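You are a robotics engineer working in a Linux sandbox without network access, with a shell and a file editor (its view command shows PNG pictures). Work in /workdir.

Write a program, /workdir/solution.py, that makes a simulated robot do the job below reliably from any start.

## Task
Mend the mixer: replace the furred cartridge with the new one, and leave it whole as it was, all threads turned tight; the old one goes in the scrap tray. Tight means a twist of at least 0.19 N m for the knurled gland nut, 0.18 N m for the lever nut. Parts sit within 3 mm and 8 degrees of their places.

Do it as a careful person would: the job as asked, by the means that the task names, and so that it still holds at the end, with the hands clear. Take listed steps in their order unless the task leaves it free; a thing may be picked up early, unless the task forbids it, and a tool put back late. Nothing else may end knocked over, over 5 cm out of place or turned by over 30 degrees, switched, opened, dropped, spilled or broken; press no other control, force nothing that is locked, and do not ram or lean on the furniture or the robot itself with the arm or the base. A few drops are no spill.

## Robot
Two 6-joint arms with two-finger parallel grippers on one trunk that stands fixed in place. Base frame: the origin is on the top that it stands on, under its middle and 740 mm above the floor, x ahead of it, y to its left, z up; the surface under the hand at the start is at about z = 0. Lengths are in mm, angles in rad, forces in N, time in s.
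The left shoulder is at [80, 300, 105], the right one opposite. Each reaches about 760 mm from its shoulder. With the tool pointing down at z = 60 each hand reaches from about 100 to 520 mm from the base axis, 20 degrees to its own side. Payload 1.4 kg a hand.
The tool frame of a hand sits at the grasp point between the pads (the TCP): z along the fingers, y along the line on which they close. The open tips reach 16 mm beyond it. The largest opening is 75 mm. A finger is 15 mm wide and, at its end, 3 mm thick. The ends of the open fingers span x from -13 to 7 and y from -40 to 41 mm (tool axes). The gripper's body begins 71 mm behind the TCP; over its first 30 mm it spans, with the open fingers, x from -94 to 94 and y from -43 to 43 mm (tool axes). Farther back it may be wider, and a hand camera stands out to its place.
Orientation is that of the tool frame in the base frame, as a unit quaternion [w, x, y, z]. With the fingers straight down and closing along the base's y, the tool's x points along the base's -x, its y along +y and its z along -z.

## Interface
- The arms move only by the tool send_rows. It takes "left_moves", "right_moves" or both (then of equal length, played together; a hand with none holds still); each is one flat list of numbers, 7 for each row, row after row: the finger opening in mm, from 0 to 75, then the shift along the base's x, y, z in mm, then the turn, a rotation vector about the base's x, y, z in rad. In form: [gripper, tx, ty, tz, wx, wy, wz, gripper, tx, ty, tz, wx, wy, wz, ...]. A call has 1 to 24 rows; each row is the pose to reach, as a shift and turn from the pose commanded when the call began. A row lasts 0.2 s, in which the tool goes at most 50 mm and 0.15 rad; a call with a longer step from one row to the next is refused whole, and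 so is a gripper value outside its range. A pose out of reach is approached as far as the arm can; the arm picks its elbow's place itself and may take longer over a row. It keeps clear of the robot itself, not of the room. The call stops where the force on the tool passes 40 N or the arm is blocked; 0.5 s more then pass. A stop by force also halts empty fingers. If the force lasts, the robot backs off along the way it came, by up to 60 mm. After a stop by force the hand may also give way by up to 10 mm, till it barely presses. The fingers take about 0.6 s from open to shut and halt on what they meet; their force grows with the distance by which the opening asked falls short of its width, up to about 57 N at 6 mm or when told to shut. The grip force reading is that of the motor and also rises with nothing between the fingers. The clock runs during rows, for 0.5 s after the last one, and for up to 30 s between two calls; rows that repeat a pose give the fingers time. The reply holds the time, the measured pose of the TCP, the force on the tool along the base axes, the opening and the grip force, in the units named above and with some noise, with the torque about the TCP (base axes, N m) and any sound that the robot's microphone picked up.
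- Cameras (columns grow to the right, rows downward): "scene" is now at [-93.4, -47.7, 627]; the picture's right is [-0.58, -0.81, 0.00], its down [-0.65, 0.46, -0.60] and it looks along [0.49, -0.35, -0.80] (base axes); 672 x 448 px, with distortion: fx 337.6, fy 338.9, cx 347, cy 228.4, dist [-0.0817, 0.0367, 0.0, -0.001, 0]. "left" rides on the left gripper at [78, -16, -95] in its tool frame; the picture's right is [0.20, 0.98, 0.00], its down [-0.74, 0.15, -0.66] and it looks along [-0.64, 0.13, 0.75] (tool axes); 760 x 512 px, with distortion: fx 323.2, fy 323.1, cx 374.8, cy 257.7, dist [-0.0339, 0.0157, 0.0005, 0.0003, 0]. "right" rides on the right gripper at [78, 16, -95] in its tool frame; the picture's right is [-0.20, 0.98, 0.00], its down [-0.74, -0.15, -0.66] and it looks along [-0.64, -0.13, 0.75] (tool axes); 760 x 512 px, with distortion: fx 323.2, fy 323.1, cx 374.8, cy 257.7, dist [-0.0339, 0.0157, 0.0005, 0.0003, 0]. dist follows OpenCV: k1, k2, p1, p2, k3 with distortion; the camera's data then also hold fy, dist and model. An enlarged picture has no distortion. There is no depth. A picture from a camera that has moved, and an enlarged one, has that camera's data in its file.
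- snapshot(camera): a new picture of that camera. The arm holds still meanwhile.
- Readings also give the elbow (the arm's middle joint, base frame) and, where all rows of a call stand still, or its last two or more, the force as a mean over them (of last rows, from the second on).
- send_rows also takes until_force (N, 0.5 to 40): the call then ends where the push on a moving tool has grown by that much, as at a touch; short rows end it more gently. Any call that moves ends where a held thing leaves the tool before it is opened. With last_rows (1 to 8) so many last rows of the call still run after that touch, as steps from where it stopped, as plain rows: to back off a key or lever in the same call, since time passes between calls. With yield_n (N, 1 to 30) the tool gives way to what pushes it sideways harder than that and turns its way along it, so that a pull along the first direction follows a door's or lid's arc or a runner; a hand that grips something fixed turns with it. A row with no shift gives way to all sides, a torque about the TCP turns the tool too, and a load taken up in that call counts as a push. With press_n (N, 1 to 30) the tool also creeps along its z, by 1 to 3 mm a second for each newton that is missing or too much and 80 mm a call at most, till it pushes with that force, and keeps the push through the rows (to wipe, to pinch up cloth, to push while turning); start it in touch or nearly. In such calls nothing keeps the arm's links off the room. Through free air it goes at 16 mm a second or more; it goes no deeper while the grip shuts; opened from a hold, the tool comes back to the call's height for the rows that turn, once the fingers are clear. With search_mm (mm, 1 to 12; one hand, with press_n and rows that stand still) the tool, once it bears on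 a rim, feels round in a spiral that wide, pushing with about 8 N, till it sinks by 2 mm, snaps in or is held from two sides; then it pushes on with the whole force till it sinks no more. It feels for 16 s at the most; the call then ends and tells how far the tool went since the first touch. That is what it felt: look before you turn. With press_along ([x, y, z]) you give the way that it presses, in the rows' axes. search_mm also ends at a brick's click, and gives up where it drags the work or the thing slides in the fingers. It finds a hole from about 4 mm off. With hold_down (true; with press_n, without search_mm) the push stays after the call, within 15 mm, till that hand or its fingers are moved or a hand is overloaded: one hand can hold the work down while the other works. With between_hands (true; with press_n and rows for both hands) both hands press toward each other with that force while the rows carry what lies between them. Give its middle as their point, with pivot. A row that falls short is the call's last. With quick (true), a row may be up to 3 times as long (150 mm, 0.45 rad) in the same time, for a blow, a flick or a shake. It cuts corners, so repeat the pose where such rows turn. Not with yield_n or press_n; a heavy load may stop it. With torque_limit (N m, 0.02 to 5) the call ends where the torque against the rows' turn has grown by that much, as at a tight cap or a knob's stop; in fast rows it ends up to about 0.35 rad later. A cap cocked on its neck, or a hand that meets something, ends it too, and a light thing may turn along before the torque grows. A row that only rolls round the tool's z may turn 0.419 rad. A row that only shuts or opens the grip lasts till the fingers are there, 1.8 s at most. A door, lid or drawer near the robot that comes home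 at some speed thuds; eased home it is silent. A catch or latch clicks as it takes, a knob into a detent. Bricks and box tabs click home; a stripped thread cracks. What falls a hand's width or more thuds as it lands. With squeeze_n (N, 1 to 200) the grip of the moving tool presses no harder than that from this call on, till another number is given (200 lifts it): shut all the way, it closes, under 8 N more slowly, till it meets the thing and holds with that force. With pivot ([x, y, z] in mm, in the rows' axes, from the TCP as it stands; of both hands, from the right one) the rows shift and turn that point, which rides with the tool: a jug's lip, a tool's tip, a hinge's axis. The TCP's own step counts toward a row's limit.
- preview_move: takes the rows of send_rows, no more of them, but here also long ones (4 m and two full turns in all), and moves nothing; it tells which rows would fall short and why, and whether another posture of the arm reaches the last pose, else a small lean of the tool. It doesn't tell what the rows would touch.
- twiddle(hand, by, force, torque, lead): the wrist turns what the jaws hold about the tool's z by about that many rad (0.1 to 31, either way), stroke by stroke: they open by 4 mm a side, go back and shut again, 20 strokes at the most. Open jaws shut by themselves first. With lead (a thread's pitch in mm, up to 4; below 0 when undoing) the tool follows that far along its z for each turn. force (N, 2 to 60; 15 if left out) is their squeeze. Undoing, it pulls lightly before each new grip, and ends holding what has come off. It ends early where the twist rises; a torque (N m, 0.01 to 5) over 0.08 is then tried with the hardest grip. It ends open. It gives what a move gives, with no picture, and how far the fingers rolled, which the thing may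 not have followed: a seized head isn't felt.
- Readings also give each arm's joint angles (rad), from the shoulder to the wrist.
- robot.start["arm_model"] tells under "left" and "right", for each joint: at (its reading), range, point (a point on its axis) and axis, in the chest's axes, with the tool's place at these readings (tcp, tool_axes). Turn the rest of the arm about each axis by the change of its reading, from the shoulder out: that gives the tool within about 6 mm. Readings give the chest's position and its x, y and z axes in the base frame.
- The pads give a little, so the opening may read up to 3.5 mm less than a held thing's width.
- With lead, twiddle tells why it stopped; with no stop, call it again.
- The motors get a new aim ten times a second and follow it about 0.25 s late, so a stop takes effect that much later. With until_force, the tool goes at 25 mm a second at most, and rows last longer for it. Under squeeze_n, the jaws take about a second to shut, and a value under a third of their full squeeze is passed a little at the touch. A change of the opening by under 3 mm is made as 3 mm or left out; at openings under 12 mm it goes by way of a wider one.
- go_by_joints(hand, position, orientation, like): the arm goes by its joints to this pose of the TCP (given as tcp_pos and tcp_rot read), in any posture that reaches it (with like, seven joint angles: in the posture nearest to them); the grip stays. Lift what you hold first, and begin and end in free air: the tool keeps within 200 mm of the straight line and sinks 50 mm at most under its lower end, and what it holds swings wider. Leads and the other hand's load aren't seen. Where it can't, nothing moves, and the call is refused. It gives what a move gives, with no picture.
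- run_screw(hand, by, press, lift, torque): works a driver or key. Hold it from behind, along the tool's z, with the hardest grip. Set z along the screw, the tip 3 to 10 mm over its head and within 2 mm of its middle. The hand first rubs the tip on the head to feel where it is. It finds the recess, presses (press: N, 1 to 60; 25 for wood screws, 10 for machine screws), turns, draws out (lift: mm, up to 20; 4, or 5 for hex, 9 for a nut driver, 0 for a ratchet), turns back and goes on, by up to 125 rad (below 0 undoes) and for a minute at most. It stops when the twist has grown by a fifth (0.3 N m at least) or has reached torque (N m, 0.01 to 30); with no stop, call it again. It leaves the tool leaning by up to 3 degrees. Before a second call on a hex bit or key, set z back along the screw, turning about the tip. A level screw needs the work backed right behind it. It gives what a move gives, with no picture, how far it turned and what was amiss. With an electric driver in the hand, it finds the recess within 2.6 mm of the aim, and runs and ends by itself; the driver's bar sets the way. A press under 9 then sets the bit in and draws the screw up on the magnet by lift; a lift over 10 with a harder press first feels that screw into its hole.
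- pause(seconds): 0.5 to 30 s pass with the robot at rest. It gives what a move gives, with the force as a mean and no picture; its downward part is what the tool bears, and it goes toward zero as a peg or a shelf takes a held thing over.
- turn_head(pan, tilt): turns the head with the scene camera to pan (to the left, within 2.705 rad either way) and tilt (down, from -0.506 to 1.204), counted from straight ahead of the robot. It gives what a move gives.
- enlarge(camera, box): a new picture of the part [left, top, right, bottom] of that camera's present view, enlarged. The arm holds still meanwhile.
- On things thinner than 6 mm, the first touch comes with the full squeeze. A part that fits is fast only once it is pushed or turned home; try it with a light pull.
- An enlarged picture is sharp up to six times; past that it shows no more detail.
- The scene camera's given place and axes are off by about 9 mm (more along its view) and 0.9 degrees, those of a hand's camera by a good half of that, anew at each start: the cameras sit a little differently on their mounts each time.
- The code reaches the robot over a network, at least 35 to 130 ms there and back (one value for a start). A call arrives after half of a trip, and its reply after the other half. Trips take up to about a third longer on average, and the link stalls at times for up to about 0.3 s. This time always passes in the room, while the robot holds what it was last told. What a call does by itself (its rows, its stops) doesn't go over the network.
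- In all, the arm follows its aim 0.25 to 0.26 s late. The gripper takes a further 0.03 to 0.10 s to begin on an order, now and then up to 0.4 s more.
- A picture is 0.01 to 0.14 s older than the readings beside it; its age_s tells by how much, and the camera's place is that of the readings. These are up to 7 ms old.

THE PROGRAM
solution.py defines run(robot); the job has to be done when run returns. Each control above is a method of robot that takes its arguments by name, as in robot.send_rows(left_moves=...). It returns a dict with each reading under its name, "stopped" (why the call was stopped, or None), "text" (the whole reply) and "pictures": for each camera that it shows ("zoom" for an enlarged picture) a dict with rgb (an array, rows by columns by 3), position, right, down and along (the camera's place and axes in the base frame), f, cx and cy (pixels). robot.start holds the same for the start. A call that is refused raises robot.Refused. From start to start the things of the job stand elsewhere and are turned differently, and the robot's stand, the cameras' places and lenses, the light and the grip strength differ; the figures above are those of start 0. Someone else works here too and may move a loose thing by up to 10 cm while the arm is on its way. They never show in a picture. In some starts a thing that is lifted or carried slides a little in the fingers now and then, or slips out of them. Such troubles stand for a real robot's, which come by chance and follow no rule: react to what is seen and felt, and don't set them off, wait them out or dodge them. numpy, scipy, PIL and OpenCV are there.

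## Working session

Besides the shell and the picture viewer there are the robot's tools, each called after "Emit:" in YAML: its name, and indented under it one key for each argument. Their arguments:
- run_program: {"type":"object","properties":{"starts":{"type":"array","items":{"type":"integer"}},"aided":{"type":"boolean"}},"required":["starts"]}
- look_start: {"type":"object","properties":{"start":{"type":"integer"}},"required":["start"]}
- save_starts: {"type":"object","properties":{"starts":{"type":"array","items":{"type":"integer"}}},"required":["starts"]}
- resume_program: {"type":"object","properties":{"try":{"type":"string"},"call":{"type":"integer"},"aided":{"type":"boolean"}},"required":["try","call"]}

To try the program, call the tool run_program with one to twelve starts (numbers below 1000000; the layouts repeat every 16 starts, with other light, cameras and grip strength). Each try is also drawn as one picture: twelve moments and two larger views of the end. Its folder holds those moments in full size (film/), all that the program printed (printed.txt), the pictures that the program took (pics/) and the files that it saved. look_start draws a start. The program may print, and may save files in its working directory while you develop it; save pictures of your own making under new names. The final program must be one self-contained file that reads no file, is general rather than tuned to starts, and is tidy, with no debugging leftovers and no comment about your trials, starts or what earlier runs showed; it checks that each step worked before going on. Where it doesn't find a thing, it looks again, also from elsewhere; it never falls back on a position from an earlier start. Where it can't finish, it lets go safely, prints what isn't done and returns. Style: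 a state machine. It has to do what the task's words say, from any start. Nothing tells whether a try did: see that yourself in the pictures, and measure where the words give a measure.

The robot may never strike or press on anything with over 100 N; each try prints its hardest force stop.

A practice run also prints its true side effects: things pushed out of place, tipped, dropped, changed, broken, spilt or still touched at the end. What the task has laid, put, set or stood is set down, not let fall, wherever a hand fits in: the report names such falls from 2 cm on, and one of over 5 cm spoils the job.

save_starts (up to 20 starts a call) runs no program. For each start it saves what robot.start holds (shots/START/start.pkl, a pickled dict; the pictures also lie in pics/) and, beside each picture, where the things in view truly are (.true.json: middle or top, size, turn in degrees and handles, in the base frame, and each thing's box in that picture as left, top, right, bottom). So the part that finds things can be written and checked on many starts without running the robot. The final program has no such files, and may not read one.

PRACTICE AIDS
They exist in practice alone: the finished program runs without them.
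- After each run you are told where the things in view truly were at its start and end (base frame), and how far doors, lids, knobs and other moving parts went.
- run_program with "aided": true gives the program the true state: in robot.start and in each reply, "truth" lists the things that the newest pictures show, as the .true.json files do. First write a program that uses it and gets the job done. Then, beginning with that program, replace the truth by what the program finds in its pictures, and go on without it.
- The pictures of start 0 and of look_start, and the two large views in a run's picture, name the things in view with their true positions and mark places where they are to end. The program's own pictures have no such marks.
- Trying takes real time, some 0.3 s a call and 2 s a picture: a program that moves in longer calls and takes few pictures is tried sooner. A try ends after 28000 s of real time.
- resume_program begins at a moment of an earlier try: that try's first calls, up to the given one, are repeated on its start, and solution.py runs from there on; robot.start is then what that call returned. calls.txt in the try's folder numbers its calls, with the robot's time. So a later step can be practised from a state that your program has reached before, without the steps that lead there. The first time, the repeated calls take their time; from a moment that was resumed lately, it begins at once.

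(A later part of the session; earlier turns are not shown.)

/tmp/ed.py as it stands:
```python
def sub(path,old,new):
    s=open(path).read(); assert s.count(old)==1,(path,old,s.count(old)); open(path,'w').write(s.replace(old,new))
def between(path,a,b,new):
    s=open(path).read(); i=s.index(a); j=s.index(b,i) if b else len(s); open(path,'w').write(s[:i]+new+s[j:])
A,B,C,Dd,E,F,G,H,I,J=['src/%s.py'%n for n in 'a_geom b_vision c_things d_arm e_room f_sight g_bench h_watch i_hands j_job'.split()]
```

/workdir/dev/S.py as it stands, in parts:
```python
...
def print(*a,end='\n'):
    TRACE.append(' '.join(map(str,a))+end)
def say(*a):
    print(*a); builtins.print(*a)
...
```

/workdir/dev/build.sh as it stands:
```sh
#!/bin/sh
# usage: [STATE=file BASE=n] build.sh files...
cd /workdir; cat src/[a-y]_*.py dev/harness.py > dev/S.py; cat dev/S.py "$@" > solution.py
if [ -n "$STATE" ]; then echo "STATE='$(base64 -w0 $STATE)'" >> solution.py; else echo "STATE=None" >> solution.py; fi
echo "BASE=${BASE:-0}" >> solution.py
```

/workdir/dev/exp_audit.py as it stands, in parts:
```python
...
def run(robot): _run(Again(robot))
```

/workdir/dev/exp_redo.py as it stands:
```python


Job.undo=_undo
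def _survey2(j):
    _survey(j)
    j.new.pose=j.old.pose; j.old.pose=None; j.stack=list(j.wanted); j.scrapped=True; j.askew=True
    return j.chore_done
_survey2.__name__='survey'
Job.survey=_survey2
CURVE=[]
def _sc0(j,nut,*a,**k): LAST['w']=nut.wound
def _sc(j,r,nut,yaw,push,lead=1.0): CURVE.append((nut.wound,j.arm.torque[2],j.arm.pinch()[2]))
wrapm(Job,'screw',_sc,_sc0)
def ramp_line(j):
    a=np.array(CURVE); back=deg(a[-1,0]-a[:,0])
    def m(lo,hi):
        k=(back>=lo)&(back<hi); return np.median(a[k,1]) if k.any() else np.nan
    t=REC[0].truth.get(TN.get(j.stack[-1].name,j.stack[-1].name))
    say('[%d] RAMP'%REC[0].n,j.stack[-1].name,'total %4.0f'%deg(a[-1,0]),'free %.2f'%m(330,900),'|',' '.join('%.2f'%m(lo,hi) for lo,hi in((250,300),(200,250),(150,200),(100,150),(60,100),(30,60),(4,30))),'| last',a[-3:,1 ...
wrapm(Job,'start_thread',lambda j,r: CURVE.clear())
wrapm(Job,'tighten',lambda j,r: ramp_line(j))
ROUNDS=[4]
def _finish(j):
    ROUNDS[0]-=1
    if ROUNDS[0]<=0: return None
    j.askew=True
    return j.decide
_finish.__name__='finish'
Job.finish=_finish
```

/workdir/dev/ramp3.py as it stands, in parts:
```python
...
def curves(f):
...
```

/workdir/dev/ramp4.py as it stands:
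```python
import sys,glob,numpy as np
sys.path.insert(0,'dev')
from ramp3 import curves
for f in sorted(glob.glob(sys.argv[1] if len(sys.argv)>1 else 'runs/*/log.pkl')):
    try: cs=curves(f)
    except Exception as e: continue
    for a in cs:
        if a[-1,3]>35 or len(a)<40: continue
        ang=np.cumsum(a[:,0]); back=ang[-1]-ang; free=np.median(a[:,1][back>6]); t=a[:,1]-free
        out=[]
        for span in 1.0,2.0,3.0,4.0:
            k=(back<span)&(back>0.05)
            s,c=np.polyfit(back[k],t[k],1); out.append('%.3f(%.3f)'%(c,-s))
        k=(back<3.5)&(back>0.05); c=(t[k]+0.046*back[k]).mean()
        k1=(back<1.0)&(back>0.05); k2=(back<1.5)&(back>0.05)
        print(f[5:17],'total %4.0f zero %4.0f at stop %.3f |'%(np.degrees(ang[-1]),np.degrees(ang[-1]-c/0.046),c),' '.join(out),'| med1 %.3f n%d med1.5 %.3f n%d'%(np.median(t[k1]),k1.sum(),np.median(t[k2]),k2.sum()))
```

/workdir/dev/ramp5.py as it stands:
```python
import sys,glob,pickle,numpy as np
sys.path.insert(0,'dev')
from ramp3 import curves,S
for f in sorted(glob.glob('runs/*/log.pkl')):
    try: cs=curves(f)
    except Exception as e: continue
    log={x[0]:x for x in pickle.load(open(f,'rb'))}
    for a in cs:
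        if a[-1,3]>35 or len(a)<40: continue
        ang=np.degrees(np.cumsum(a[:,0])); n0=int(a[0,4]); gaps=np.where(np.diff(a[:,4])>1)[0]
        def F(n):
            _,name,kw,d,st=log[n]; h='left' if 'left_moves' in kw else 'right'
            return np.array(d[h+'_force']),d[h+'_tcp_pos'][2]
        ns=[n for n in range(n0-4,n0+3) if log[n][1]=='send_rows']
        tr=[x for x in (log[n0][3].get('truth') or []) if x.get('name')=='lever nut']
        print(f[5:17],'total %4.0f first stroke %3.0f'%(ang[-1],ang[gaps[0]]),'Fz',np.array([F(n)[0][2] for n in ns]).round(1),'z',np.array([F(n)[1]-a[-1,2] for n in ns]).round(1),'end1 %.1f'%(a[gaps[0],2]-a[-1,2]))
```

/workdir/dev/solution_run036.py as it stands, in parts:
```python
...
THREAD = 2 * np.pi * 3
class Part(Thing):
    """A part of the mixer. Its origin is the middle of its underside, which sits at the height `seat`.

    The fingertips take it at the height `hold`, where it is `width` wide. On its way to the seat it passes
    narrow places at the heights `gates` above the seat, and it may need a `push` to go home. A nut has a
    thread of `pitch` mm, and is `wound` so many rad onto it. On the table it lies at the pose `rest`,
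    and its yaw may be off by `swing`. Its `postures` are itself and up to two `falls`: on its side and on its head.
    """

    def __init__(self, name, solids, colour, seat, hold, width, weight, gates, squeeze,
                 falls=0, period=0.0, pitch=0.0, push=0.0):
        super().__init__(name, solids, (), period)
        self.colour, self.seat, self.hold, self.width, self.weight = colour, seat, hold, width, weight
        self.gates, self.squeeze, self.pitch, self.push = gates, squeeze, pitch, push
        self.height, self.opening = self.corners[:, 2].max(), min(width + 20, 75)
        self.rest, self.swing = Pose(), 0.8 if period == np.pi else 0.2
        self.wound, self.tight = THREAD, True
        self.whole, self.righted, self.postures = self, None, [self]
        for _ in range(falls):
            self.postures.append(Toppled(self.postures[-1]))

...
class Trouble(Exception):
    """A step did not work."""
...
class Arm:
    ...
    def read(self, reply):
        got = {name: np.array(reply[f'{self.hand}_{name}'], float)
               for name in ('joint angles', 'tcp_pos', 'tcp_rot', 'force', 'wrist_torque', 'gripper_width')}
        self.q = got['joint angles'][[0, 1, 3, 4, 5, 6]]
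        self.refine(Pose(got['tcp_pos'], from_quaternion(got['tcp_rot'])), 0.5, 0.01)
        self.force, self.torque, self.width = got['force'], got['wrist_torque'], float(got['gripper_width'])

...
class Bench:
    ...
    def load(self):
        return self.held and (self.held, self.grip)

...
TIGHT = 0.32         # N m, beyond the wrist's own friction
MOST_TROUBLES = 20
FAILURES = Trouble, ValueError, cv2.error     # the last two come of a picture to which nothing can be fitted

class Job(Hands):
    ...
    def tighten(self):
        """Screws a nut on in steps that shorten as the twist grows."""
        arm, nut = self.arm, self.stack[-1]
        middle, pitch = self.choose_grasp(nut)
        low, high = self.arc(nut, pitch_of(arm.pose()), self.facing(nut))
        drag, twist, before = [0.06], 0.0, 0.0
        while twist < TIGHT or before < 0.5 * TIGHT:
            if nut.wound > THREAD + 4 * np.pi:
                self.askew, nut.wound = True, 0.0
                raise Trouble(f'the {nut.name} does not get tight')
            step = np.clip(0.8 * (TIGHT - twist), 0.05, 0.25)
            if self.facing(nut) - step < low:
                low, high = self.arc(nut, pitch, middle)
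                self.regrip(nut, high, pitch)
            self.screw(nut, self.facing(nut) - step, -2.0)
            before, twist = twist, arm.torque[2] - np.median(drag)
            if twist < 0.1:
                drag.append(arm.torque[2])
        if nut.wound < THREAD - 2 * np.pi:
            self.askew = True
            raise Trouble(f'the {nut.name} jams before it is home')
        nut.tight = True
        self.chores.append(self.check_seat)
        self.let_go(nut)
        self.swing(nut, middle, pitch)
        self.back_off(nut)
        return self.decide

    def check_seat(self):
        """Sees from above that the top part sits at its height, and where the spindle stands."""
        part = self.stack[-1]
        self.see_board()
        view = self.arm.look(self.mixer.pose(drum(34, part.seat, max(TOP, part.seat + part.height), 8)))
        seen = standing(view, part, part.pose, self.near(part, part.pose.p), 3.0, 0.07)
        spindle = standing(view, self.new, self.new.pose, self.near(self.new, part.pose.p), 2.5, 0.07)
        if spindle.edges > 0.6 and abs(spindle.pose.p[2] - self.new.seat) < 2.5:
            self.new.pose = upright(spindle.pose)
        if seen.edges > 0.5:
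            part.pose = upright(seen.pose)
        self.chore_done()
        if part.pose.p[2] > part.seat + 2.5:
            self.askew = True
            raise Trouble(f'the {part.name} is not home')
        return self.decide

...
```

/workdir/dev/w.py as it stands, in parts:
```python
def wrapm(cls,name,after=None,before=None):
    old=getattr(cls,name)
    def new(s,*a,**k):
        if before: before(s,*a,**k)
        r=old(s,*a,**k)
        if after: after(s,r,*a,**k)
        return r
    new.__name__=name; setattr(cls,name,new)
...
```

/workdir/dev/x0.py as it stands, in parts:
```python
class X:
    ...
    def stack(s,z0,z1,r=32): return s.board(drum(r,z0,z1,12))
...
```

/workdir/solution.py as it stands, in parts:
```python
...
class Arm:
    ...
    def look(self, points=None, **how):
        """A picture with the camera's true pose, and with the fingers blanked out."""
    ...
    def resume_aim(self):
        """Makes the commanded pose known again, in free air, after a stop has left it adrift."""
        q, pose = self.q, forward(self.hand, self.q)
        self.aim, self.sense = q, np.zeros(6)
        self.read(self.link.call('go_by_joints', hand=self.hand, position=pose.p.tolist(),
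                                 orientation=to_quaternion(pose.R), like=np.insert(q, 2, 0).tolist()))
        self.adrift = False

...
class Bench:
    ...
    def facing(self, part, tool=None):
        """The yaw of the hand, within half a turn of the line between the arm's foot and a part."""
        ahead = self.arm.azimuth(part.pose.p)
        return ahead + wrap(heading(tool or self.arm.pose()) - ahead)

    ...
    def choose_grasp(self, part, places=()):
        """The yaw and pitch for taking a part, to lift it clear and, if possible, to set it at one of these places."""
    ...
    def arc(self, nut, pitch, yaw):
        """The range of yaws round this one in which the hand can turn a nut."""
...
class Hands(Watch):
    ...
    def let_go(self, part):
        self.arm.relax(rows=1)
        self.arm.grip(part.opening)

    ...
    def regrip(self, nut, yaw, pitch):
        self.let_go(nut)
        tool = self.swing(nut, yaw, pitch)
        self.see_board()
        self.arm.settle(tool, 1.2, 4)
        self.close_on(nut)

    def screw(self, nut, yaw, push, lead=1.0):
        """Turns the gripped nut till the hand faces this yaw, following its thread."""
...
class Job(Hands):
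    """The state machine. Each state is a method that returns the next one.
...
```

```bash
cd /workdir && cp -r src dev/src_v8 && python3 - <<'EOF'
exec(open('/tmp/ed.py').read())
sub(C,"""    thread of `pitch` mm, and is `wound` so many rad onto it. On the table it lies at the pose `rest`,
    and its yaw may be off by `swing`. Its `postures` are itself and up to two `falls`: on its side and on its head.
""","""    thread of `pitch` mm, is `wound` so many rad onto it, and has had so many `refits`. On the table a part lies
    at the pose `rest`, and its yaw may be off by `swing`. Its `postures` are itself and up to two `falls`:
    on its side and on its head.
""")
sub(C,"self.wound, self.tight = THREAD, True","self.wound, self.tight, self.refits = THREAD, True, 0")
sub(J,"""MOST_TROUBLES = 20
""","""SNUG = 0.2           # N m, which a nut is to take while it still turns
MOST_REFITS = 3
MOST_TROUBLES = 20
""")
sub(J,"""        drag, twist, before = [0.06], 0.0, 0.0
        while twist < TIGHT or before < 0.5 * TIGHT:
""","""        drag, twists = [0.06], [0.0, 0.0]
        while twists[-1] < TIGHT or twists[-2] < 0.5 * TIGHT:
""")
sub(J,"np.clip(0.8 * (TIGHT - twist), 0.05, 0.25)","np.clip(0.8 * (TIGHT - twists[-1]), 0.05, 0.25)")
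sub(J,"""            before, twist = twist, arm.torque[2] - np.median(drag)
            if twist < 0.1:
                drag.append(arm.torque[2])
        if nut.wound < THREAD - 2 * np.pi:
            self.askew = True
            raise Trouble(f'the {nut.name} jams before it is home')
        nut.tight = True
""","""            twists.append(arm.torque[2] - np.median(drag))
            if twists[-1] < 0.1:
                drag.append(arm.torque[2])
        self.check_thread(nut, twists)
        nut.tight = True
""")
sub(J,"""    def check_seat(self):
""","""    def check_thread(self, nut, twists):
        \"\"\"A nut has to come off again if it has stopped too soon, or before its twist had built up.\"\"\"
        turning = [twist for twist in twists if 0.1 < twist < 1.25 * TIGHT]
        slack = np.mean(turning[-10:] or [0]) < SNUG and nut.refits < MOST_REFITS
        if slack or nut.wound < THREAD - 2 * np.pi:
            self.askew, nut.refits = True, nut.refits + 1
            raise Trouble(f'the {nut.name} jams before it is home')

    def check_seat(self):
""")
EOF
cat src/*.py > solution.py; python3 dev/lint.py solution.py | tail -3; awk 'length>120' solution.py; diff dev/solution_run036.py solution.py
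cat > dev/ramp7.py <<'EOF'
import sys,glob,pickle,numpy as np
sys.path.insert(0,'dev')
from ramp3 import curves
for f in sorted(glob.glob(sys.argv[1] if len(sys.argv)>1 else 'runs/*/log.pkl')):
    try: cs=curves(f)
    except Exception as e: continue
    log={x[0]:x for x in pickle.load(open(f,'rb'))}
    for a in cs:
        if len(a)<40 or a[-1,3]>35: continue
        drag=[0.06]; tw=[]
        for t in a[:,1]:
            tw.append(t-np.median(drag))
            if tw[-1]<0.1: drag.append(t)
        def T(n,name):
            t=log[int(n)][3].get('truth') or []; t=t['things'] if isinstance(t,dict) else t
            return next((x['tilt'] for x in t if x['name']==name and 'tilt' in x),None)
        print(f[5:17],'%.3f'%np.mean([t for t in tw if 0.1<t<0.4][-10:] or [0]),'total %4.0f'%np.degrees(a[:,0].sum()),'nut tilt',[T(a[0,4]+i,'lever nut') for i in(-3,-2,-1,0,1,2,4)],'lever tilt',T(a[0,4],'mixer lever'),T(a[-1,4],'mixer lever'))
EOF
python3 dev/ramp7.py | sort -k2
```

```text
unused local pitch swing
stored never read set()
read never stored ['FRICTION', 'LAG_ROWS', 'PLAY', 'PULSE_NOISE', 'Refused', 'STIFFNESS', 'cycle', 'default_rng', 'edges', 'get', 'heappop', 'heappush', 'integers', 'inv', 'islice', 'join', 'namedtuple', 'normal', 'pinv', 'pop', 'product', 'svd']
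692,693c692,694
<     thread of `pitch` mm, and is `wound` so many rad onto it. On the table it lies at the pose `rest`,
<     and its yaw may be off by `swing`. Its `postures` are itself and up to two `falls`: on its side and on its head.
---
>     thread of `pitch` mm, is `wound` so many rad onto it, and has had so many `refits`. On the table a part lies
>     at the pose `rest`, and its yaw may be off by `swing`. Its `postures` are itself and up to two `falls`:
>     on its side and on its head.
703c704
<         self.wound, self.tight = THREAD, True
---
>         self.wound, self.tight, self.refits = THREAD, True, 0
1957a1959,1960
> SNUG = 0.2           # N m, which a nut is to take while it still turns
> MOST_REFITS = 3
2196,2197c2199,2200
<         drag, twist, before = [0.06], 0.0, 0.0
<         while twist < TIGHT or before < 0.5 * TIGHT:
---
>         drag, twists = [0.06], [0.0, 0.0]
>         while twists[-1] < TIGHT or twists[-2] < 0.5 * TIGHT:
2201c2204
<             step = np.clip(0.8 * (TIGHT - twist), 0.05, 0.25)
---
>             step = np.clip(0.8 * (TIGHT - twists[-1]), 0.05, 0.25)
2206,2207c2209,2210
<             before, twist = twist, arm.torque[2] - np.median(drag)
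<             if twist < 0.1:
---
>             twists.append(arm.torque[2] - np.median(drag))
>             if twists[-1] < 0.1:
2209,2211c2212
<         if nut.wound < THREAD - 2 * np.pi:
<             self.askew = True
<             raise Trouble(f'the {nut.name} jams before it is home')
---
>         self.check_thread(nut, twists)
2217a2219,2226
> 
>     def check_thread(self, nut, twists):
>         """A nut has to come off again if it has stopped too soon, or before its twist had built up."""
>         turning = [twist for twist in twists if 0.1 < twist < 1.25 * TIGHT]
>         slack = np.mean(turning[-10:] or [0]) < SNUG and nut.refits < MOST_REFITS
>         if slack or nut.wound < THREAD - 2 * np.pi:
>             self.askew, nut.refits = True, nut.refits + 1
>             raise Trouble(f'the {nut.name} jams before it is home')
032_start173 0.152 total 1314 nut tilt [7, 7, 7, 6, 6, 6, 6] lever tilt 1 0
027_start102 0.154 total 1209 nut tilt [0, 0, 0, 0, 0, 0, 0] lever tilt 1 0
032_start170 0.186 total 1217 nut tilt [0, 0, 0, 0, 0, 0, 0] lever tilt 1 0
032_start164 0.194 total 1226 nut tilt [0, 0, 0, 0, 0, 0, 0] lever tilt 2 0
028_start123 0.203 total 1221 nut tilt [0, 0, 0, 0, 0, 0, 0] lever tilt 4 0
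032_start163 0.204 total 1224 nut tilt [0, 0, 0, 0, 0, 0, 0] lever tilt 2 0
028_start113 0.212 total 1223 nut tilt [0, 0, 0, 0, 0, 0, 0] lever tilt 1 0
032_start160 0.213 total 1422 nut tilt [8, 8, 8, 8, 8, 8, 7] lever tilt 1 0
043_start173 0.215 total 1248 nut tilt [0, 0, 0, 0, 0, 0, 0] lever tilt 0 0
028_start114 0.217 total 1232 nut tilt [0, 0, 0, 0, 0, 0, 0] lever tilt 3 0
032_start165 0.221 total 1236 nut tilt [0, 0, 0, 0, 0, 0, 0] lever tilt 1 0
027_start101 0.222 total 1224 nut tilt [0, 0, 0, 0, 0, 0, 0] lever tilt 4 0
028_start115 0.222 total 1226 nut tilt [0, 0, 0, 0, 0, 0, 0] lever tilt 2 0
027_start100 0.224 total 1395 nut tilt [8, 8, 7, 8, 8, 7, 7] lever tilt 1 0
032_start175 0.230 total 1213 nut tilt [0, 0, 0, 0, 0, 0, 0] lever tilt 1 0
025_start12/ 0.231 total 1208 nut tilt [0, 0, 0, 0, 0, 0, 0] lever tilt 1 0
027_start109 0.231 total 1225 nut tilt [0, 0, 0, 0, 0, 0, 0] lever tilt 1 0
032_start162 0.231 total 1229 nut tilt [0, 0, 0, 0, 0, 0, 0] lever tilt 1 0
028_start119 0.233 total 1223 nut tilt [0, 0, 0, 0, 0, 0, 0] lever tilt 2 0
025_start1/l 0.233 total 1235 nut tilt [0, 0, 0, 0, 0, 0, 0] lever tilt 4 0
028_start116 0.234 total 1198 nut tilt [0, 0, 0, 0, 0, 0, 0] lever tilt 1 0
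025_start3/l 0.235 total 1419 nut tilt [5, 5, 6, 6, 6, 6, 6] lever tilt 0 0
027_start110 0.236 total 1229 nut tilt [0, 0, 0, 0, 0, 0, 0] lever tilt 1 0
027_start111 0.236 total 1238 nut tilt [0, 0, 0, 0, 0, 0, 0] lever tilt 1 0
027_start105 0.236 total 1241 nut tilt [0, 0, 0, 0, 0, 0, 0] lever tilt 2 0
027_start106 0.237 total 1416 nut tilt [6, 6, 6, 6, 6, 6, 6] lever tilt 2 0
028_start121 0.241 total 1223 nut tilt [0, 0, 0, 0, 0, 0, 0] lever tilt 2 0
027_start104 0.242 total 1233 nut tilt [0, 0, 0, 0, 0, 0, 0] lever tilt 1 0
032_start166 0.244 total 1232 nut tilt [0, 0, 0, 0, 0, 0, 0] lever tilt 1 0
032_start169 0.244 total 1414 nut tilt [6, 6, 6, 6, 6, 6, 6] lever tilt 1 0
043_start173 0.247 total 1250 nut tilt [0, 0, 0, 0, 0, 0, 0] lever tilt 1 0
028_start117 0.249 total 1243 nut tilt [0, 0, 0, 0, 0, 0, 0] lever tilt 1 0
032_start161 0.250 total 1239 nut tilt [0, 0, 0, 0, 0, 0, 0] lever tilt 1 0
032_start168 0.254 total 1230 nut tilt [0, 0, 0, 0, 0, 0, 0] lever tilt 0 0
043_start173 0.258 total 1246 nut tilt [0, 0, 0, 0, 0, 0, 0] lever tilt 1 0
025_start0/l 0.260 total 1234 nut tilt [0, 0, 0, 0, 0, 0, 0] lever tilt 1 0
043_start173 0.265 total 1249 nut tilt [0, 0, 0, 0, 0, 0, 0] lever tilt 0 0
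```

```bash
cd /workdir && cp solution.py dev/solution_v9.py && tail -1 runs/027_start102/calls.txt; tail -1 runs/032_start170/calls.txt; python3 - <<'EOF'
s=open('dev/exp_redo.py').read()
s=s.replace("wrapm(Job,'tighten',lambda j,r: ramp_line(j))","wrapm(Job,'check_thread',None,lambda j,nut,tw: (ramp_line(j),say('   running %.3f'%np.mean([t for t in tw if 0.1<t<0.4][-10:] or [0]))))\nSNUG=0.3; MOST_REFITS=1")
s=s.replace("ROUNDS=[4]","ROUNDS=[1]")
open('dev/exp_redo.py','w').write(s)
EOF
dev/build.sh dev/w.py dev/exp_audit.py dev/exp_redo.py && python3 -c "import ast;ast.parse(open('solution.py').read())"
```

```text
769 1125.3 s send_rows
771 1127.9 s send_rows
```

Emit:
resume_program:
  try: "027_start102"
  call: 769
  aided: true

```text
start 102: the program ran to its end; ended at 2239 s after 763 calls; force stops 0; side effects: none; picture: runs/044_start102/film.png
truly, at the start (base frame, mm): new cartridge middle [236.0, 4.0, 45.0], turned 140.0 degrees; chrome sleeve middle [350.0, 120.0, 69.0], turned -90.0 degrees; mixer lever middle [322.0, 120.0, 108.0], turned -90.0 degrees; lever nut middle [350.0, 120.0, 124.0], turned -90.0 degrees; scrap tray top [330.0, -190.0, 4.0], turned -90.0 degrees; scrap tray middle [330.0, -190.0, 13.0], turned -90.0 degrees; body wash bottle middle [135.0, -460.0, 52.0], turned -81.0 degrees; leaflet middle [606.0, 35.0, 133.0], turned -78.0 degrees
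truly, at the end (base frame, mm): chrome sleeve middle [350.0, 120.0, 69.0], turned -88.0 degrees; mixer lever middle [321.0, 121.0, 108.0], turned -93.0 degrees; lever nut middle [350.0, 120.0, 124.0], turned -130.0 degrees; furred cartridge middle [362.0, -182.0, 49.0], turned -116.0 degrees; scrap tray top [330.0, -190.0, 4.0], turned -90.0 degrees; scrap tray middle [330.0, -190.0, 13.0], turned -90.0 degrees; body wash bottle middle [135.0, -460.0, 52.0], turned -81.0 degrees; leaflet middle [606.0, 35.0, 133.0], turned -78.0 degrees
[413] RAMP lever nut total 1412 free 0.05 | 0.10 0.13 0.14 0.20 0.21 0.25 0.21 | last [0.35 0.28 0.5 ] true ([350.0, 120.0, 124.0], 166.0)
   running 0.276
[413] TROUBLE the lever nut jams before it is home ['tighten', 'check_thread']
[754] RAMP lever nut total 1537 free 0.05 | 0.07 0.09 0.10 0.12 0.16 0.18 0.22 | last [0.5  0.24 0.59] true ([350.0, 120.0, 124.0], -131.0)
   running 0.151
end [760] 2239s == finish  ['lev']
```

Emit:
resume_program:
  try: "032_start170"
  call: 771
  aided: true

```text
start 170: the program ran to its end; ended at 1938 s after 667 calls; force stops 0; side effects: mx knob is still touched; picture: runs/045_start170/film.png
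truly, at the start (base frame, mm): new cartridge middle [290.0, -265.0, 45.0], turned 26.0 degrees; chrome sleeve middle [250.0, -130.0, 69.0], turned -90.0 degrees; mixer lever middle [222.0, -130.0, 108.0], turned -90.0 degrees; lever nut middle [250.0, -130.0, 124.0], turned -90.0 degrees; scrap tray middle [230.0, -440.0, 13.0], turned -90.0 degrees; leaflet middle [532.0, -68.0, 133.0], turned -98.0 degrees
truly, at the end (base frame, mm): new cartridge middle [250.0, -130.0, 79.0], turned 88.0 degrees; chrome sleeve middle [249.0, -130.0, 69.0], turned -91.0 degrees; mixer lever middle [221.0, -129.0, 108.0], turned -92.0 degrees; lever nut middle [250.0, -133.0, 132.0], turned 28.0 degrees; furred cartridge middle [232.0, -441.0, 49.0], turned -169.0 degrees; scrap tray top [230.0, -440.0, 4.0], turned -90.0 degrees; leaflet middle [533.0, -66.0, 133.0], turned -98.0 degrees; scrap tray middle [230.0, -440.0, 13.0], turned -90.0 degrees
[225] TROUBLE the lever nut does not go on ['fit', 'pass_gate']
[374] TROUBLE the lever nut does not go on ['fit', 'pass_gate']
[520] TROUBLE the lever nut does not go on ['fit', 'pass_gate']
[662] 1938s EXC RuntimeError('same trouble again') ['fit', 'pass_gate', '_ti'] 2433
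end Traceback (most recent call last):
  File "solution.py", line 2446, in run
    try: j.run()
         ~~~~~^^
  File "solution.py", line 1981, in run
    state = state()
  File "solution.py", line 2375
```

```bash
cd /workdir && cp dev/solution_v9.py solution.py; cut -c1-230 runs/045_start170/trace.txt | head -120; ls runs/045_start170 | head -100 | tr '\n' ' '
```

```text
[2] 1128s == make_way  ['lev']
[4] 1134s == calibrate  ['lev']
  [7] board True [-0.04 -4.49  1.37  1.67 -0.49 -0.41]
  [7] point [-0.77  0.09 -0.54] err [-0.39 -0.57 -0.09 -0.43 -1.12  0.29] [ 1.49 -7.14 -0.08 -3.92 -0.22  3.59]
  [9] board True [-2.17  0.68 -2.33 -0.39  0.59  0.07]
  [9] point [ 0.4  -0.28 -0.77] err [-1.84  1.12 -0.88 -1.22 -1.65 -1.22] [-7.77 -9.63  0.25 -3.95 -0.06  3.63]
  [11] board True [-0.35  0.89  0.2   0.1  -0.27  0.39]
  [11] point [ 0.08  0.25 -0.74] err [-1.75  1.04 -0.86 -1.21 -1.63 -1.28] [-7.6  -9.36  0.21 -3.97 -0.02  3.62]
  [13] board True [ 0.21  0.09  0.71  0.17 -0.17 -0.07]
  [13] point [-0.18 -0.94 -0.43] err [-1.62  0.8  -0.77 -1.11 -1.65 -1.2 ] [-6.33 -8.92  0.3  -3.99  0.01  3.61]
[13] 1147s == survey  ['lev']
[20] 1157s == take_hold  ['lev']
  [22] board True [ 0.01 -0.44 -0.29 -0.09  0.06 -0.09]
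  [25] settle 3 [ 0.33 -1.36  2.75  0.12 -0.06  0.28]
  [27] board True [ 0.01  0.04 -0.4  -0.08  0.02  0.1 ]
  [33] settle 6 [ 0.7  -1.67  2.33  0.17  0.15  0.15]
  [34] grip 0 -> 24.6 [ 264.2 -131.   126.6] F [-0.5  0.   0.9] T [0.   0.02 0.05]
[34] 1176s == undo  ['lev']
  [37] grip 46 -> 45.6 [ 262.12 -130.75  126.7 ] F [ 0.5 -1.4 -0.6] T [0.   0.02 0.01]
  [39] board True [ 0.74  0.09  0.23  0.05 -0.16 -0.13]
  [43] settle 4 [-0.19 -0.53  5.29 -0.59 -0.97  0.35]
  [44] grip 0 -> 24.2 [ 263.35 -131.16  129.84] F [-1.  -1.2 -0.8] T [-0.03  0.09  0.05]
  [48] grip 46 -> 45.2 [ 262.95 -131.13  130.18] F [-0.1  0.3  0.6] T [0.02 0.03 0.03]
  [50] board True [-0.19  0.   -0.03 -0.01  0.03  0.03]
  [54] settle 4 [-1.42 -1.3   4.37 -0.76 -0.37 -0.37]
  [55] grip 0 -> 24.6 [ 262.84 -131.39  129.46] F [-0.8 -1.4 -0.4] T [0.04 0.11 0.  ]
  [59] grip 46 -> 45.2 [ 262.86 -131.26  130.3 ] F [ 0.3  1.5 -0.9] T [ 0.01 -0.01 -0.03]
  [61] board True [ 0.01  0.05  0.12  0.02 -0.02  0.  ]
  [65] settle 4 [ 0.43 -3.05  0.09 -1.3   0.31 -0.07]
  [66] grip 0 -> 24.6 [ 264.22 -133.59  126.07] F [ 0.3 -1.4  0. ] T [ 0.06 -0.04 -0.01]
  [70] grip 46 -> 45.2 [ 260.79 -129.13  126.7 ] F [0.1 1.6 0.4] T [ 0.02 -0.02 -0.04]
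  [72] board True [ 0.07 -0.    0.03  0.   -0.02 -0.01]
  [76] settle 4 [-1.32 -1.74  1.79 -0.81 -0.12  0.24]
  [77] grip 0 -> 24.6 [ 262.96 -131.58  128.  ] F [-2.1 -3.7  0.4] T [ 0.02  0.15 -0.01]
  [81] grip 46 -> 45.6 [ 262.78 -131.09  128.73] F [-0.1  0.4 -0.3] T [0.01 0.03 0.  ]
  [83] board True [-0.06  0.   -0.02 -0.    0.01  0.01]
  [87] settle 4 [-0.65 -1.13  2.83 -0.91 -0.3   0.42]
  [88] grip 0 -> 24.6 [ 263.23 -131.65  129.52] F [-0.5 -2.3  0.4] T [ 0.33 -0.21  0.04]
  [92] grip 46 -> 45.6 [ 262.36 -130.96  130.15] F [0.6 0.9 1.1] T [-0.02 -0.02 -0.04]
  [94] board True [-0.02  0.01  0.01  0.    0.    0.  ]
  [98] settle 4 [-2.23 -1.98  1.29 -1.09 -0.01  0.32]
  [99] grip 0 -> 24.6 [ 262.52 -131.2   128.36] F [ 0.4 -0.9  0.9] T [ 0.14 -0.04 -0.01]
  [106] grip 46 -> 45.2 [ 263.93 -131.05  129.47] F [ 0.2  1.8 -0.8] T [ 0.   -0.01 -0.05]
  [108] board True [ 0.48  0.1   0.09  0.03 -0.11 -0.06]
  [112] settle 4 [-1.73 -2.38  3.57 -1.2  -0.01  0.4 ]
  [113] grip 0 -> 24.2 [ 262.96 -131.69  131.96] F [-1.4 -2.9 -0.3] T [ 0.09 -0.11  0.02]
  [117] hold lever nut moved [1.07 0.21 0.15 0.03 0.11 0.  ] e0.83 w24.2 TRUE d[ 0.71 -0.29  0.29] yaw 0.0 tilt 2
[117] 1322s == fit lever nut ['lev']
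  [119] board True [-0.95 -0.22 -0.22 -0.11  0.17  0.13]
  [120] hold lever nut moved [ 0.21 -0.07 -0.15  0.09  0.01  0.  ] e0.85 w24.2 TRUE d[-0.13 -0.71 -0.41] yaw -0.0 tilt 1
  [123] settle 3 [ 0.31 -0.23  2.37 -0.08 -0.32  0.49]
  [125] board True [-0.12  0.23 -0.2  -0.05 -0.04  0.2 ]
  [126] hold lever nut moved [ 0.09 -0.03 -0.08  0.05 -0.04  0.  ] e0.86 w24.2 TRUE d[ 0.26 -1.24 -0.44] yaw -0.0 tilt 1
  [132] settle 6 [ 0.75  0.11  0.13  0.37 -0.43  0.22]
  [135] board True [ 0.15 -0.11  0.02  0.05  0.03 -0.09]
  [136] hold lever nut moved [ 0.03 -0.01 -0.03  0.04 -0.05  0.  ] e0.85 w24.2 TRUE d[ 0.02 -0.27 -0.71] yaw -0.0 tilt 1
  [142] settle 6 [ 0.96 -1.09  1.28  0.32 -0.56  0.26]
  [145] board True [ 0.12 -0.21 -0.05 -0.03 -0.   -0.06]
  [146] hold lever nut moved [ 0.01 -0.01 -0.02  0.02 -0.01  0.  ] e0.86 w24.2 TRUE d[-0.66 -0.06 -0.8 ] yaw -0.0 tilt 1
  [152] settle 6 [ 0.32  0.23  0.38 -0.25  0.51  0.37]
  [155] board True [-0.1   0.28 -0.    0.03 -0.    0.03]
  [156] hold lever nut moved [-0.01  0.    0.01  0.02 -0.    0.  ] e0.86 w24.2 TRUE d[-0.07 -0.8  -0.42] yaw 0.0 tilt 1
  [162] settle 6 [ 0.02 -0.09 -0.01 -0.47  0.49  0.14]
  [165] board True [-0.62  0.57 -0.09 -0.01  0.03  0.19]
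  [166] hold lever nut moved [-0.01 -0.    0.01  0.03  0.02  0.  ] e0.87 w24.2 TRUE d[ 0.23 -0.89 -0.28] yaw -0.0 tilt 1
  [172] settle 6 [ 1.11 -0.81  0.2   0.    0.35 -0.23]
  [175] board True [ 0.67 -0.8   0.06 -0.04 -0.05 -0.25]
  [176] hold lever nut moved [-0.02  0.    0.01  0.02 -0.01  0.  ] e0.87 w24.2 TRUE d[-0.29 -0.18 -0.19] yaw -0.0 tilt 1
  [182] settle 6 [ 0.52 -0.91  1.4   0.3   0.16  0.6 ]
  [185] board True [ 0.03  0.18  0.1   0.05 -0.02 -0.03]
  [186] hold lever nut moved [-0.02 -0.    0.02  0.02  0.    0.  ] e0.87 w24.2 TRUE d[ 0.07 -0.8  -0.54] yaw 0.0 tilt 1
  [188] settle 2 [-0.22  0.07 -0.16 -0.2   0.06  0.37]
  [191] board True [ 0.07 -0.39  0.05 -0.07 -0.02  0.01]
  [192] hold lever nut moved [-0.    0.    0.    0.02  0.02  0.  ] e0.87 w24.2 TRUE d[-0.29  0.   -0.57] yaw -0.0 tilt 1
  [194] settle 2 [-0.14 -0.14  0.52 -0.25  0.42  0.17]
  [197] board True [-0.96  1.15 -0.08  0.04  0.06  0.3 ]
  [198] hold lever nut moved [-0.02  0.01  0.02  0.01  0.04  0.  ] e0.89 w24.2 TRUE d[-0.15 -0.37 -0.3 ] yaw 0.0 tilt 1
  [204] settle 6 [-0.   -0.35  1.36  0.59 -0.42  0.58]
  [207] board True [-0.14  0.02  0.07  0.01  0.01  0.02]
  [208] hold lever nut moved [-0.04  0.01  0.02  0.01  0.02  0.  ] e0.89 w24.2 TRUE d[-0.28 -0.83 -0.47] yaw -0.0 tilt 1
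  [214] settle 6 [ 0.35 -0.55  1.39 -0.05  0.16  0.27]
  [217] board True [ 0.65 -0.76 -0.07 -0.02 -0.01 -0.21]
  [218] hold lever nut moved [-0.   -0.    0.01  0.01 -0.02  0.  ] e0.89 w24.2 TRUE d[-0.28 -0.76 -0.13] yaw 0.0 tilt 1
  [224] settle 6 [ 0.58 -0.74  1.37 -0.05 -0.1   0.31]
TRUTH {'chrome ': ([249.0, -130.0, 69.0], -91.0, 0), 'mixer l': ([222.0, -129.0, 108.0], -92.0, 0), 'lever n': ([252.0, -132.0, 134.0], 26.0, 1), 'furred ': ([232.0, -441.0, 49.0], -169.0, 0), 'scrap t': ([230.0, -440.0, 13.0], -9
[225] TROUBLE the lever nut does not go on ['fit', 'pass_gate']
fit: the lever nut does not go on
[225] 1435s == recover lever nut ['lev']
[227] 1438s == park lever nut ['lev']
  [231] hold lever nut moved [-0.01 -0.01 -0.04  0.    0.12  0.  ] e0.88 w24.2 TRUE d[-2.45 -2.25 -1.63] yaw -0.0 tilt 1
  [235] grip 46 -> 45.2 [ 381.59 -132.67   15.54] F [ 2.6  1.9 -0.5] T [ 0.    0.01 -0.05]
[236] 1450s == hunt  ['lev']
  [240] examined lever nut [ 381.86 -131.43    0.  ] (0, array([ 381.97, -138.08,   -1.45]), 'yaw 175', 'TRUE d[-1.35 -5.22 -1.45] yaw -0.0 tilt 0')
[240] 1458s == fetch  ['lev']
  [242] find lever nut 0 True [ 382.04 -136.72   -1.57] yaw 175.5 e0.69 TRUE d[-1.29 -3.85 -1.57] yaw -0.0 tilt 0
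  [245] find lever nut 0 True [ 380.22 -133.42   -2.5 ] yaw 175.5 e0.80 TRUE d[-3.11 -0.56 -2.5 ] yaw -0.0 tilt 0
  [247] settle 2 [ 0.14  0.39  0.55  0.3  -0.8   0.24]
  [249] find lever nut 0 True [ 381.08 -135.1    -2.29] yaw 175.5 e0.90 TRUE d[-2.28 -2.26 -2.29] yaw 0.0 tilt 0
  [255] settle 6 [ 0.34 -0.03  0.77  1.38 -0.52  0.23]
  [256] grip 0 -> 24.6 [ 381.39 -135.14    6.83] F [2.8 2.3 0.4] T [-0.03 -0.01 -0.04]
  [258] hold lever nut moved [ 0.09 -0.03  1.02 -0.09 -0.28 -0.  ] e0.87 w24.6 TRUE d[-1.76 -2.81 -0.9 ] yaw -0.0 tilt 1
[258] 1481s == fit lever nut ['lev']
  [261] board True [ 0.24 -0.27  0.1   0.02  0.   -0.12]
  [262] hold lever nut moved [-0.15  0.03  0.11 -0.12  0.02 -0.  ] e0.85 w24.6 TRUE d[-0.75 -0.64 -0.48] yaw -0.0 tilt 1
  [264] settle 2 [ 0.9  -0.96  0.92  0.48 -0.14  0.2 ]
  [266] board True [ 0.42 -0.1   0.04 -0.   -0.07 -0.04]
  [267] hold lever nut moved [-0.09  0.02  0.08 -0.1   0.01 -0.  ] e0.84 w24.6 TRUE d[-1.03 -1.09 -0.2 ] yaw 0.0 tilt 0
  [273] settle 6 [-0.06 -0.87  2.02 -0.28  0.01  0.33]
  [276] board True [ 0.02 -0.01 -0.12 -0.06 -0.03  0.07]
  [277] hold lever nut moved [ 0.01 -0.01 -0.   -0.07 -0.   -0.  ] e0.87 w24.6 TRUE d[-0.31 -0.47 -0.5 ] yaw -0.0 tilt 1
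  [283] settle 6 [ 0.22 -0.79  1.88  0.11  0.29  0.26]
  [286] board True [-0.4   0.26 -0.02  0.03  0.06  0.05]
  [287] hold lever nut moved [-0.03  0.    0.01 -0.06  0.01 -0.  ] e0.86 w24.6 TRUE d[-0.82 -0.42 -0.3 ] yaw 0.0 tilt 1
  [293] settle 6 [ 0.   -0.48  0.63  0.25  0.21  0.02]
  [296] board True [ 0.03  0.11  0.02  0.02 -0.01 -0.01]
  [297] hold lever nut moved [ 0.06 -0.01 -0.04 -0.05 -0.02 -0.  ] e0.89 w24.6 TRUE d[-0.93 -0.5   0.16] yaw 0.0 tilt 1
  [303] settle 6 [ 0.17 -0.25  1.65  0.31 -0.01  0.48]
  [306] board True [-0.08  0.05  0.03  0.01  0.    0.01]
  [307] hold lever nut moved [ 0.03 -0.01 -0.03 -0.04 -0.01 -0.  ] e0.90 w24.6 TRUE d[-0.58 -0.85 -0.2 ] yaw 0.0 tilt 1
  [313] settle 6 [ 0.62 -0.85  1.4  -0.03  0.15  0.06]
calls.txt film film.png log.pkl o0117_hold.jpg o0120_hold.jpg o0126_hold.jpg o0136_hold.jpg o0146_hold.jpg o0156_hold.jpg o0166_hold.jpg o0176_hold.jpg o0186_hold.jpg o0192_hold.jpg o0198_hold.jpg o0208_hold.jpg o0218_hold.jpg o0231_hold.jpg o0240_exam.jpg o0242_find.jpg o0245_find.jpg o0249_find.jpg o0258_hold.jpg o0262_hold.jpg o0267_hold.jpg o0277_hold.jpg o0287_hold.jpg o0297_hold.jpg o0307_hold.jpg o0317_hold.jpg o0327_hold.jpg o0337_hold.jpg o0347_hold.jpg o0357_hold.jpg o0367_hold.jpg o0380_hold.jpg o0389_exam.jpg o0391_find.jpg o0394_find.jpg o0397_find.jpg o0405_hold.jpg o0409_hold.jpg o0413_hold.jpg o0423_hold.jpg o0433_hold.jpg o0443_hold.jpg o0453_hold.jpg o0463_hold.jpg o0473_hold.jpg o0483_hold.jpg o0493_hold.jpg o0503_hold.jpg o0513_hold.jpg o0526_hold.jpg o0535_exam.jpg o0537_find.jpg o0540_find.jpg o0543_find.jpg o0552_hold.jpg o0556_hold.jpg o0560_hold.jpg o0570_hold.jpg o0580_hold.jpg o0590_hold.jpg o0600_hold.jpg o0610_hold.jpg o0620_hold.jpg o0630_hold.jpg o0640_hold.jpg o0650_hold.jpg o0660_hold.jpg pics printed.txt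 s0001.cam s0001.jpg s0002.cam s0002.jpg s0020.cam s0020.jpg s0664.cam s0664.jpg solution.py trace.txt v0007.cam v0007.jpg v0009.cam v0009.jpg v0011.cam v0011.jpg v0013.cam v0013.jpg v0015.cam v0015.jpg v0017.cam v0017.jpg v0019.cam v0019.jpg v0022.cam v0022.jpg v0027.cam 
```

```bash
cd /workdir && cat >> dev/exp_audit.py <<'EOF'
_init=Job.__init__
def _init2(j,robot):
    _init(j,robot)
    for a in j.arms: a.resume_aim()
Job.__init__=_init2
EOF
sed -i 's/^SNUG=0.3; MOST_REFITS=1/SNUG=0.3; MOST_REFITS=2/' dev/exp_redo.py
dev/build.sh dev/w.py dev/exp_audit.py dev/exp_redo.py && python3 -c "import ast;ast.parse(open('solution.py').read())"
```

```text
(no output)
```

Emit:
resume_program:
  try: "032_start170"
  call: 771
  aided: true

```text
start 170: the program ran to its end; ended at 2245 s after 710 calls; force stops 0; side effects: none; picture: runs/046_start170/film.png
truly, at the start (base frame, mm): new cartridge middle [290.0, -265.0, 45.0], turned 26.0 degrees; chrome sleeve middle [250.0, -130.0, 69.0], turned -90.0 degrees; mixer lever middle [222.0, -130.0, 108.0], turned -90.0 degrees; lever nut middle [250.0, -130.0, 124.0], turned -90.0 degrees; scrap tray middle [230.0, -440.0, 13.0], turned -90.0 degrees; leaflet middle [532.0, -68.0, 133.0], turned -98.0 degrees
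truly, at the end (base frame, mm): chrome sleeve middle [250.0, -131.0, 69.0], turned -91.0 degrees; mixer lever middle [221.0, -129.0, 108.0], turned -94.0 degrees; lever nut middle [250.0, -130.0, 124.0], turned 30.0 degrees; furred cartridge middle [232.0, -441.0, 49.0], turned -169.0 degrees; scrap tray top [230.0, -440.0, 4.0], turned -90.0 degrees; leaflet middle [533.0, -66.0, 133.0], turned -98.0 degrees; scrap tray middle [230.0, -440.0, 13.0], turned -90.0 degrees
[255] RAMP lever nut total 1238 free 0.05 | 0.02 0.09 0.18 0.17 0.21 0.27 0.29 | last [0.32 0.34 0.43] true ([250.0, -130.0, 124.0], -132.0)
   running 0.265
[255] TROUBLE the lever nut jams before it is home ['tighten', 'check_thread']
[471] RAMP lever nut total 1179 free 0.04 | 0.02 0.07 0.10 0.17 0.15 0.17 0.24 | last [0.3  0.21 0.47] true ([250.0, -130.0, 124.0], 3.0)
   running 0.182
[471] TROUBLE the lever nut jams before it is home ['tighten', 'check_thread']
[701] RAMP lever nut total 1224 free 0.05 | 0.04 0.13 0.14 0.18 0.23 0.24 0.26 | last [0.31 0.24 0.68] true ([250.0, -130.0, 124.0], 30.0)
   running 0.196
end [707] 2244s == finish  ['lev']
```

```bash
cd /workdir && cp dev/solution_v9.py solution.py
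python3 dev/ramp7.py 'runs/04[346]*/log.pkl'; python3 dev/ramp4.py 'runs/04[346]*/log.pkl'; sed -i "s#sorted(glob.glob('runs/\*/log.pkl'))#sorted(glob.glob(sys.argv[1]))#" dev/ramp5.py; python3 dev/ramp5.py 'runs/04[346]*/log.pkl'
```

```text
043_start173 0.265 total 1249 nut tilt [0, 0, 0, 0, 0, 0, 0] lever tilt 0 0
043_start173 0.258 total 1246 nut tilt [0, 0, 0, 0, 0, 0, 0] lever tilt 1 0
043_start173 0.215 total 1248 nut tilt [0, 0, 0, 0, 0, 0, 0] lever tilt 0 0
043_start173 0.247 total 1250 nut tilt [0, 0, 0, 0, 0, 0, 0] lever tilt 1 0
044_start102 0.276 total 1412 nut tilt [7, 7, 7, 7, 7, 6, 6] lever tilt 1 0
044_start102 0.151 total 1537 nut tilt [3, 3, 4, 4, 3, 3, 3] lever tilt 0 0
046_start170 0.265 total 1238 nut tilt [0, 0, 0, 0, 0, 0, 0] lever tilt 0 0
046_start170 0.182 total 1180 nut tilt [0, 0, 0, 0, 0, 0, 0] lever tilt 0 0
046_start170 0.196 total 1224 nut tilt [0, 0, 0, 0, 0, 0, 0] lever tilt 0 0
043_start173 total 1249 zero  939 at stop 0.249 | 0.268(0.086) 0.262(0.063) 0.250(0.046) 0.257(0.054) | med1 0.225 n16 med1.5 0.215 n22
043_start173 total 1246 zero  935 at stop 0.250 | 0.247(0.030) 0.257(0.052) 0.256(0.051) 0.258(0.052) | med1 0.230 n19 med1.5 0.225 n24
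043_start173 total 1248 zero  945 at stop 0.243 | 0.245(0.047) 0.247(0.048) 0.246(0.048) 0.243(0.045) | med1 0.220 n14 med1.5 0.220 n19
043_start173 total 1250 zero  936 at stop 0.252 | 0.263(0.054) 0.260(0.053) 0.259(0.052) 0.257(0.049) | med1 0.240 n17 med1.5 0.220 n21
044_start102 total 1412 zero 1132 at stop 0.225 | 0.174(-0.024) 0.193(0.015) 0.206(0.031) 0.211(0.037) | med1 0.195 n14 med1.5 0.185 n20
044_start102 total 1537 zero 1312 at stop 0.181 | 0.170(0.033) 0.174(0.041) 0.176(0.044) 0.169(0.037) | med1 0.150 n9 med1.5 0.140 n13
046_start170 total 1238 zero  934 at stop 0.244 | 0.252(0.046) 0.259(0.070) 0.250(0.055) 0.242(0.045) | med1 0.220 n19 med1.5 0.220 n23
046_start170 total 1180 zero  933 at stop 0.198 | 0.224(0.104) 0.206(0.060) 0.200(0.049) 0.195(0.043) | med1 0.180 n10 med1.5 0.155 n14
046_start170 total 1224 zero  949 at stop 0.221 | 0.225(0.047) 0.230(0.054) 0.233(0.059) 0.218(0.042) | med1 0.205 n13 med1.5 0.195 n17
043_start173 total 1249 first stroke 169 Fz [ 1.8  3.1  0.5 -0.8  4.9  5.3  5.8] z [ 5.6 -0.9 -0.9 -1.2 -1.6 -1.7 -1.6] end1 -2.4
043_start173 total 1246 first stroke 170 Fz [1.5 4.1 1.5 0.4 6.2 5.3 5.8] z [6.3 2.9 2.9 2.6 2.3 2.2 2.2] end1 1.6
043_start173 total 1248 first stroke 171 Fz [ 1.   3.5  0.4 -0.4  4.   6.6  6. ] z [7.2 0.6 0.9 0.2 0.3 0.1 0. ] end1 -0.6
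043_start173 total 1250 first stroke 175 Fz [ 0.7  3.6  0.8 -0.2  4.7  6.3  4.4] z [ 6.5  0.3  0.2  0.1 -0.1 -0.2 -0.4] end1 -0.9
044_start102 total 1412 first stroke 177 Fz [ 0.7  3.9 -0.5  1.9  1.6  1.1  1.4] z [6.7 4.8 4.2 4.2 4.  3.9 3.8] end1 4.6
044_start102 total 1537 first stroke 207 Fz [1.9 3.6 0.6 3.8 0.  1.2 0.3] z [12.   8.9  8.4  8.4  7.7  7.6  7.9] end1 8.2
046_start170 total 1238 first stroke 187 Fz [-0.8  2.9  7.6 -0.2  3.8  4.9  4.5] z [9.7 3.1 2.8 2.9 3.  2.7 2.7] end1 1.7
046_start170 total 1180 first stroke 184 Fz [-0.1  5.   5.9 -0.2  3.4  6.2  4.5] z [7.4 1.5 1.4 1.1 1.1 1.1 1.1] end1 0.0
046_start170 total 1224 first stroke 186 Fz [ 0.4  4.8  7.3 -0.7  4.9  4.4  5.3] z [10.3  3.7  3.3  3.5  3.   3.   2.9] end1 1.9
```

```bash
cd /workdir && cat > dev/exp_back.py <<'EOF'


def _back(j):
    nut,arm=j.stack[-1],j.arm
    middle,pitch=j.choose_grasp(nut); low,high=j.arc(nut,pitch,middle)
    def ty():
        arm.look(); T=REC[0].truth; return T['lever nut']['yaw'],T['mixer lever']['yaw'],T['mixer lever']['tilt']
    say('true yaw, lever yaw, tilt',ty())
    for strokes in 1,1,3,3:
        for _ in range(strokes):
            j.regrip(nut,low,pitch); j.screw(nut,high,-1.0)
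        was=ty(); out=[]
        while len(out)<2 or min(out[-2:])<0.42:
            step=0.25 if not out or out[-1]<0.17 else 0.1
            if j.facing(nut)-step<low: j.regrip(nut,high,pitch)
            j.screw(nut,j.facing(nut)-step,-2.0); out.append(arm.torque[2])
        say('backed %d strokes to'%strokes,was,'stop at',ty(),np.array(out[-10:]))
    j.let_go(nut)
_back.__name__='undo'
Job.undo=_back
EOF
dev/build.sh dev/w.py dev/exp_audit.py dev/exp_back.py && python3 -c "import ast;ast.parse(open('solution.py').read())"
```

```text
(no output)
```

Emit:
resume_program:
  try: "032_start173"
  call: 802
  aided: true

```text
start 173: the program ran to its end; ended at 1620 s after 317 calls; force stops 0; side effects: none; picture: runs/047_start173/film.png
truly, at the start (base frame, mm): new cartridge middle [334.0, -344.0, 45.0], turned -130.0 degrees; chrome sleeve middle [300.0, -180.0, 69.0], turned -90.0 degrees; mixer lever middle [272.0, -180.0, 108.0], turned -90.0 degrees; lever nut middle [300.0, -180.0, 124.0], turned -90.0 degrees; leaflet middle [547.0, -270.0, 133.0], turned -103.0 degrees; scrap tray middle [280.0, -490.0, 13.0], turned -90.0 degrees
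truly, at the end (base frame, mm): chrome sleeve middle [300.0, -181.0, 69.0], turned -94.0 degrees; mixer lever middle [272.0, -179.0, 108.0], turned -94.0 degrees; lever nut middle [300.0, -180.0, 124.0], turned 80.0 degrees; leaflet middle [547.0, -270.0, 133.0], turned -103.0 degrees; scrap tray middle [280.0, -490.0, 13.0], turned -90.0 degrees
true yaw, lever yaw, tilt (-176.0, -93.0, 0)
backed 1 strokes to (7.0, -92.0, 0) stop at (-176.0, -94.0, 0) [0.17 0.15 0.11 0.14 0.17 0.17 0.12 0.17 0.78 0.7 ]
backed 1 strokes to (8.0, -92.0, 0) stop at (-176.0, -93.0, 0) [0.09 0.1  0.1  0.11 0.13 0.15 0.15 0.15 0.47 0.44]
backed 3 strokes to (15.0, -92.0, 0) stop at (89.0, -94.0, 0) [0.22 0.3  0.25 0.25 0.25 0.29 0.32 0.34 0.49 0.56]
backed 3 strokes to (-81.0, -92.0, 0) stop at (80.0, -94.0, 0) [0.31 0.25 0.26 0.26 0.27 0.31 0.28 0.27 0.48 0.65]
end [314] grip 46 -> 45.6 [ 318.03 -180.47  122.47] F [-2.7 -0.8 -1.3] T [0.01 0.   0.01]
```

```bash
cd /workdir && sed -i 's/for strokes in 1,1,3,3:/for strokes in 3,3,3,2,2,2,4,4,3,3:/; s/np.array(out\[-10:\]))/"run %.3f"%(np.mean(out[-7:-2])-0.045))/' dev/exp_back.py && dev/build.sh dev/w.py dev/exp_audit.py dev/exp_back.py && python3 -c "import ast;ast.parse(open('solution.py').read())"
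```

```text
(no output)
```

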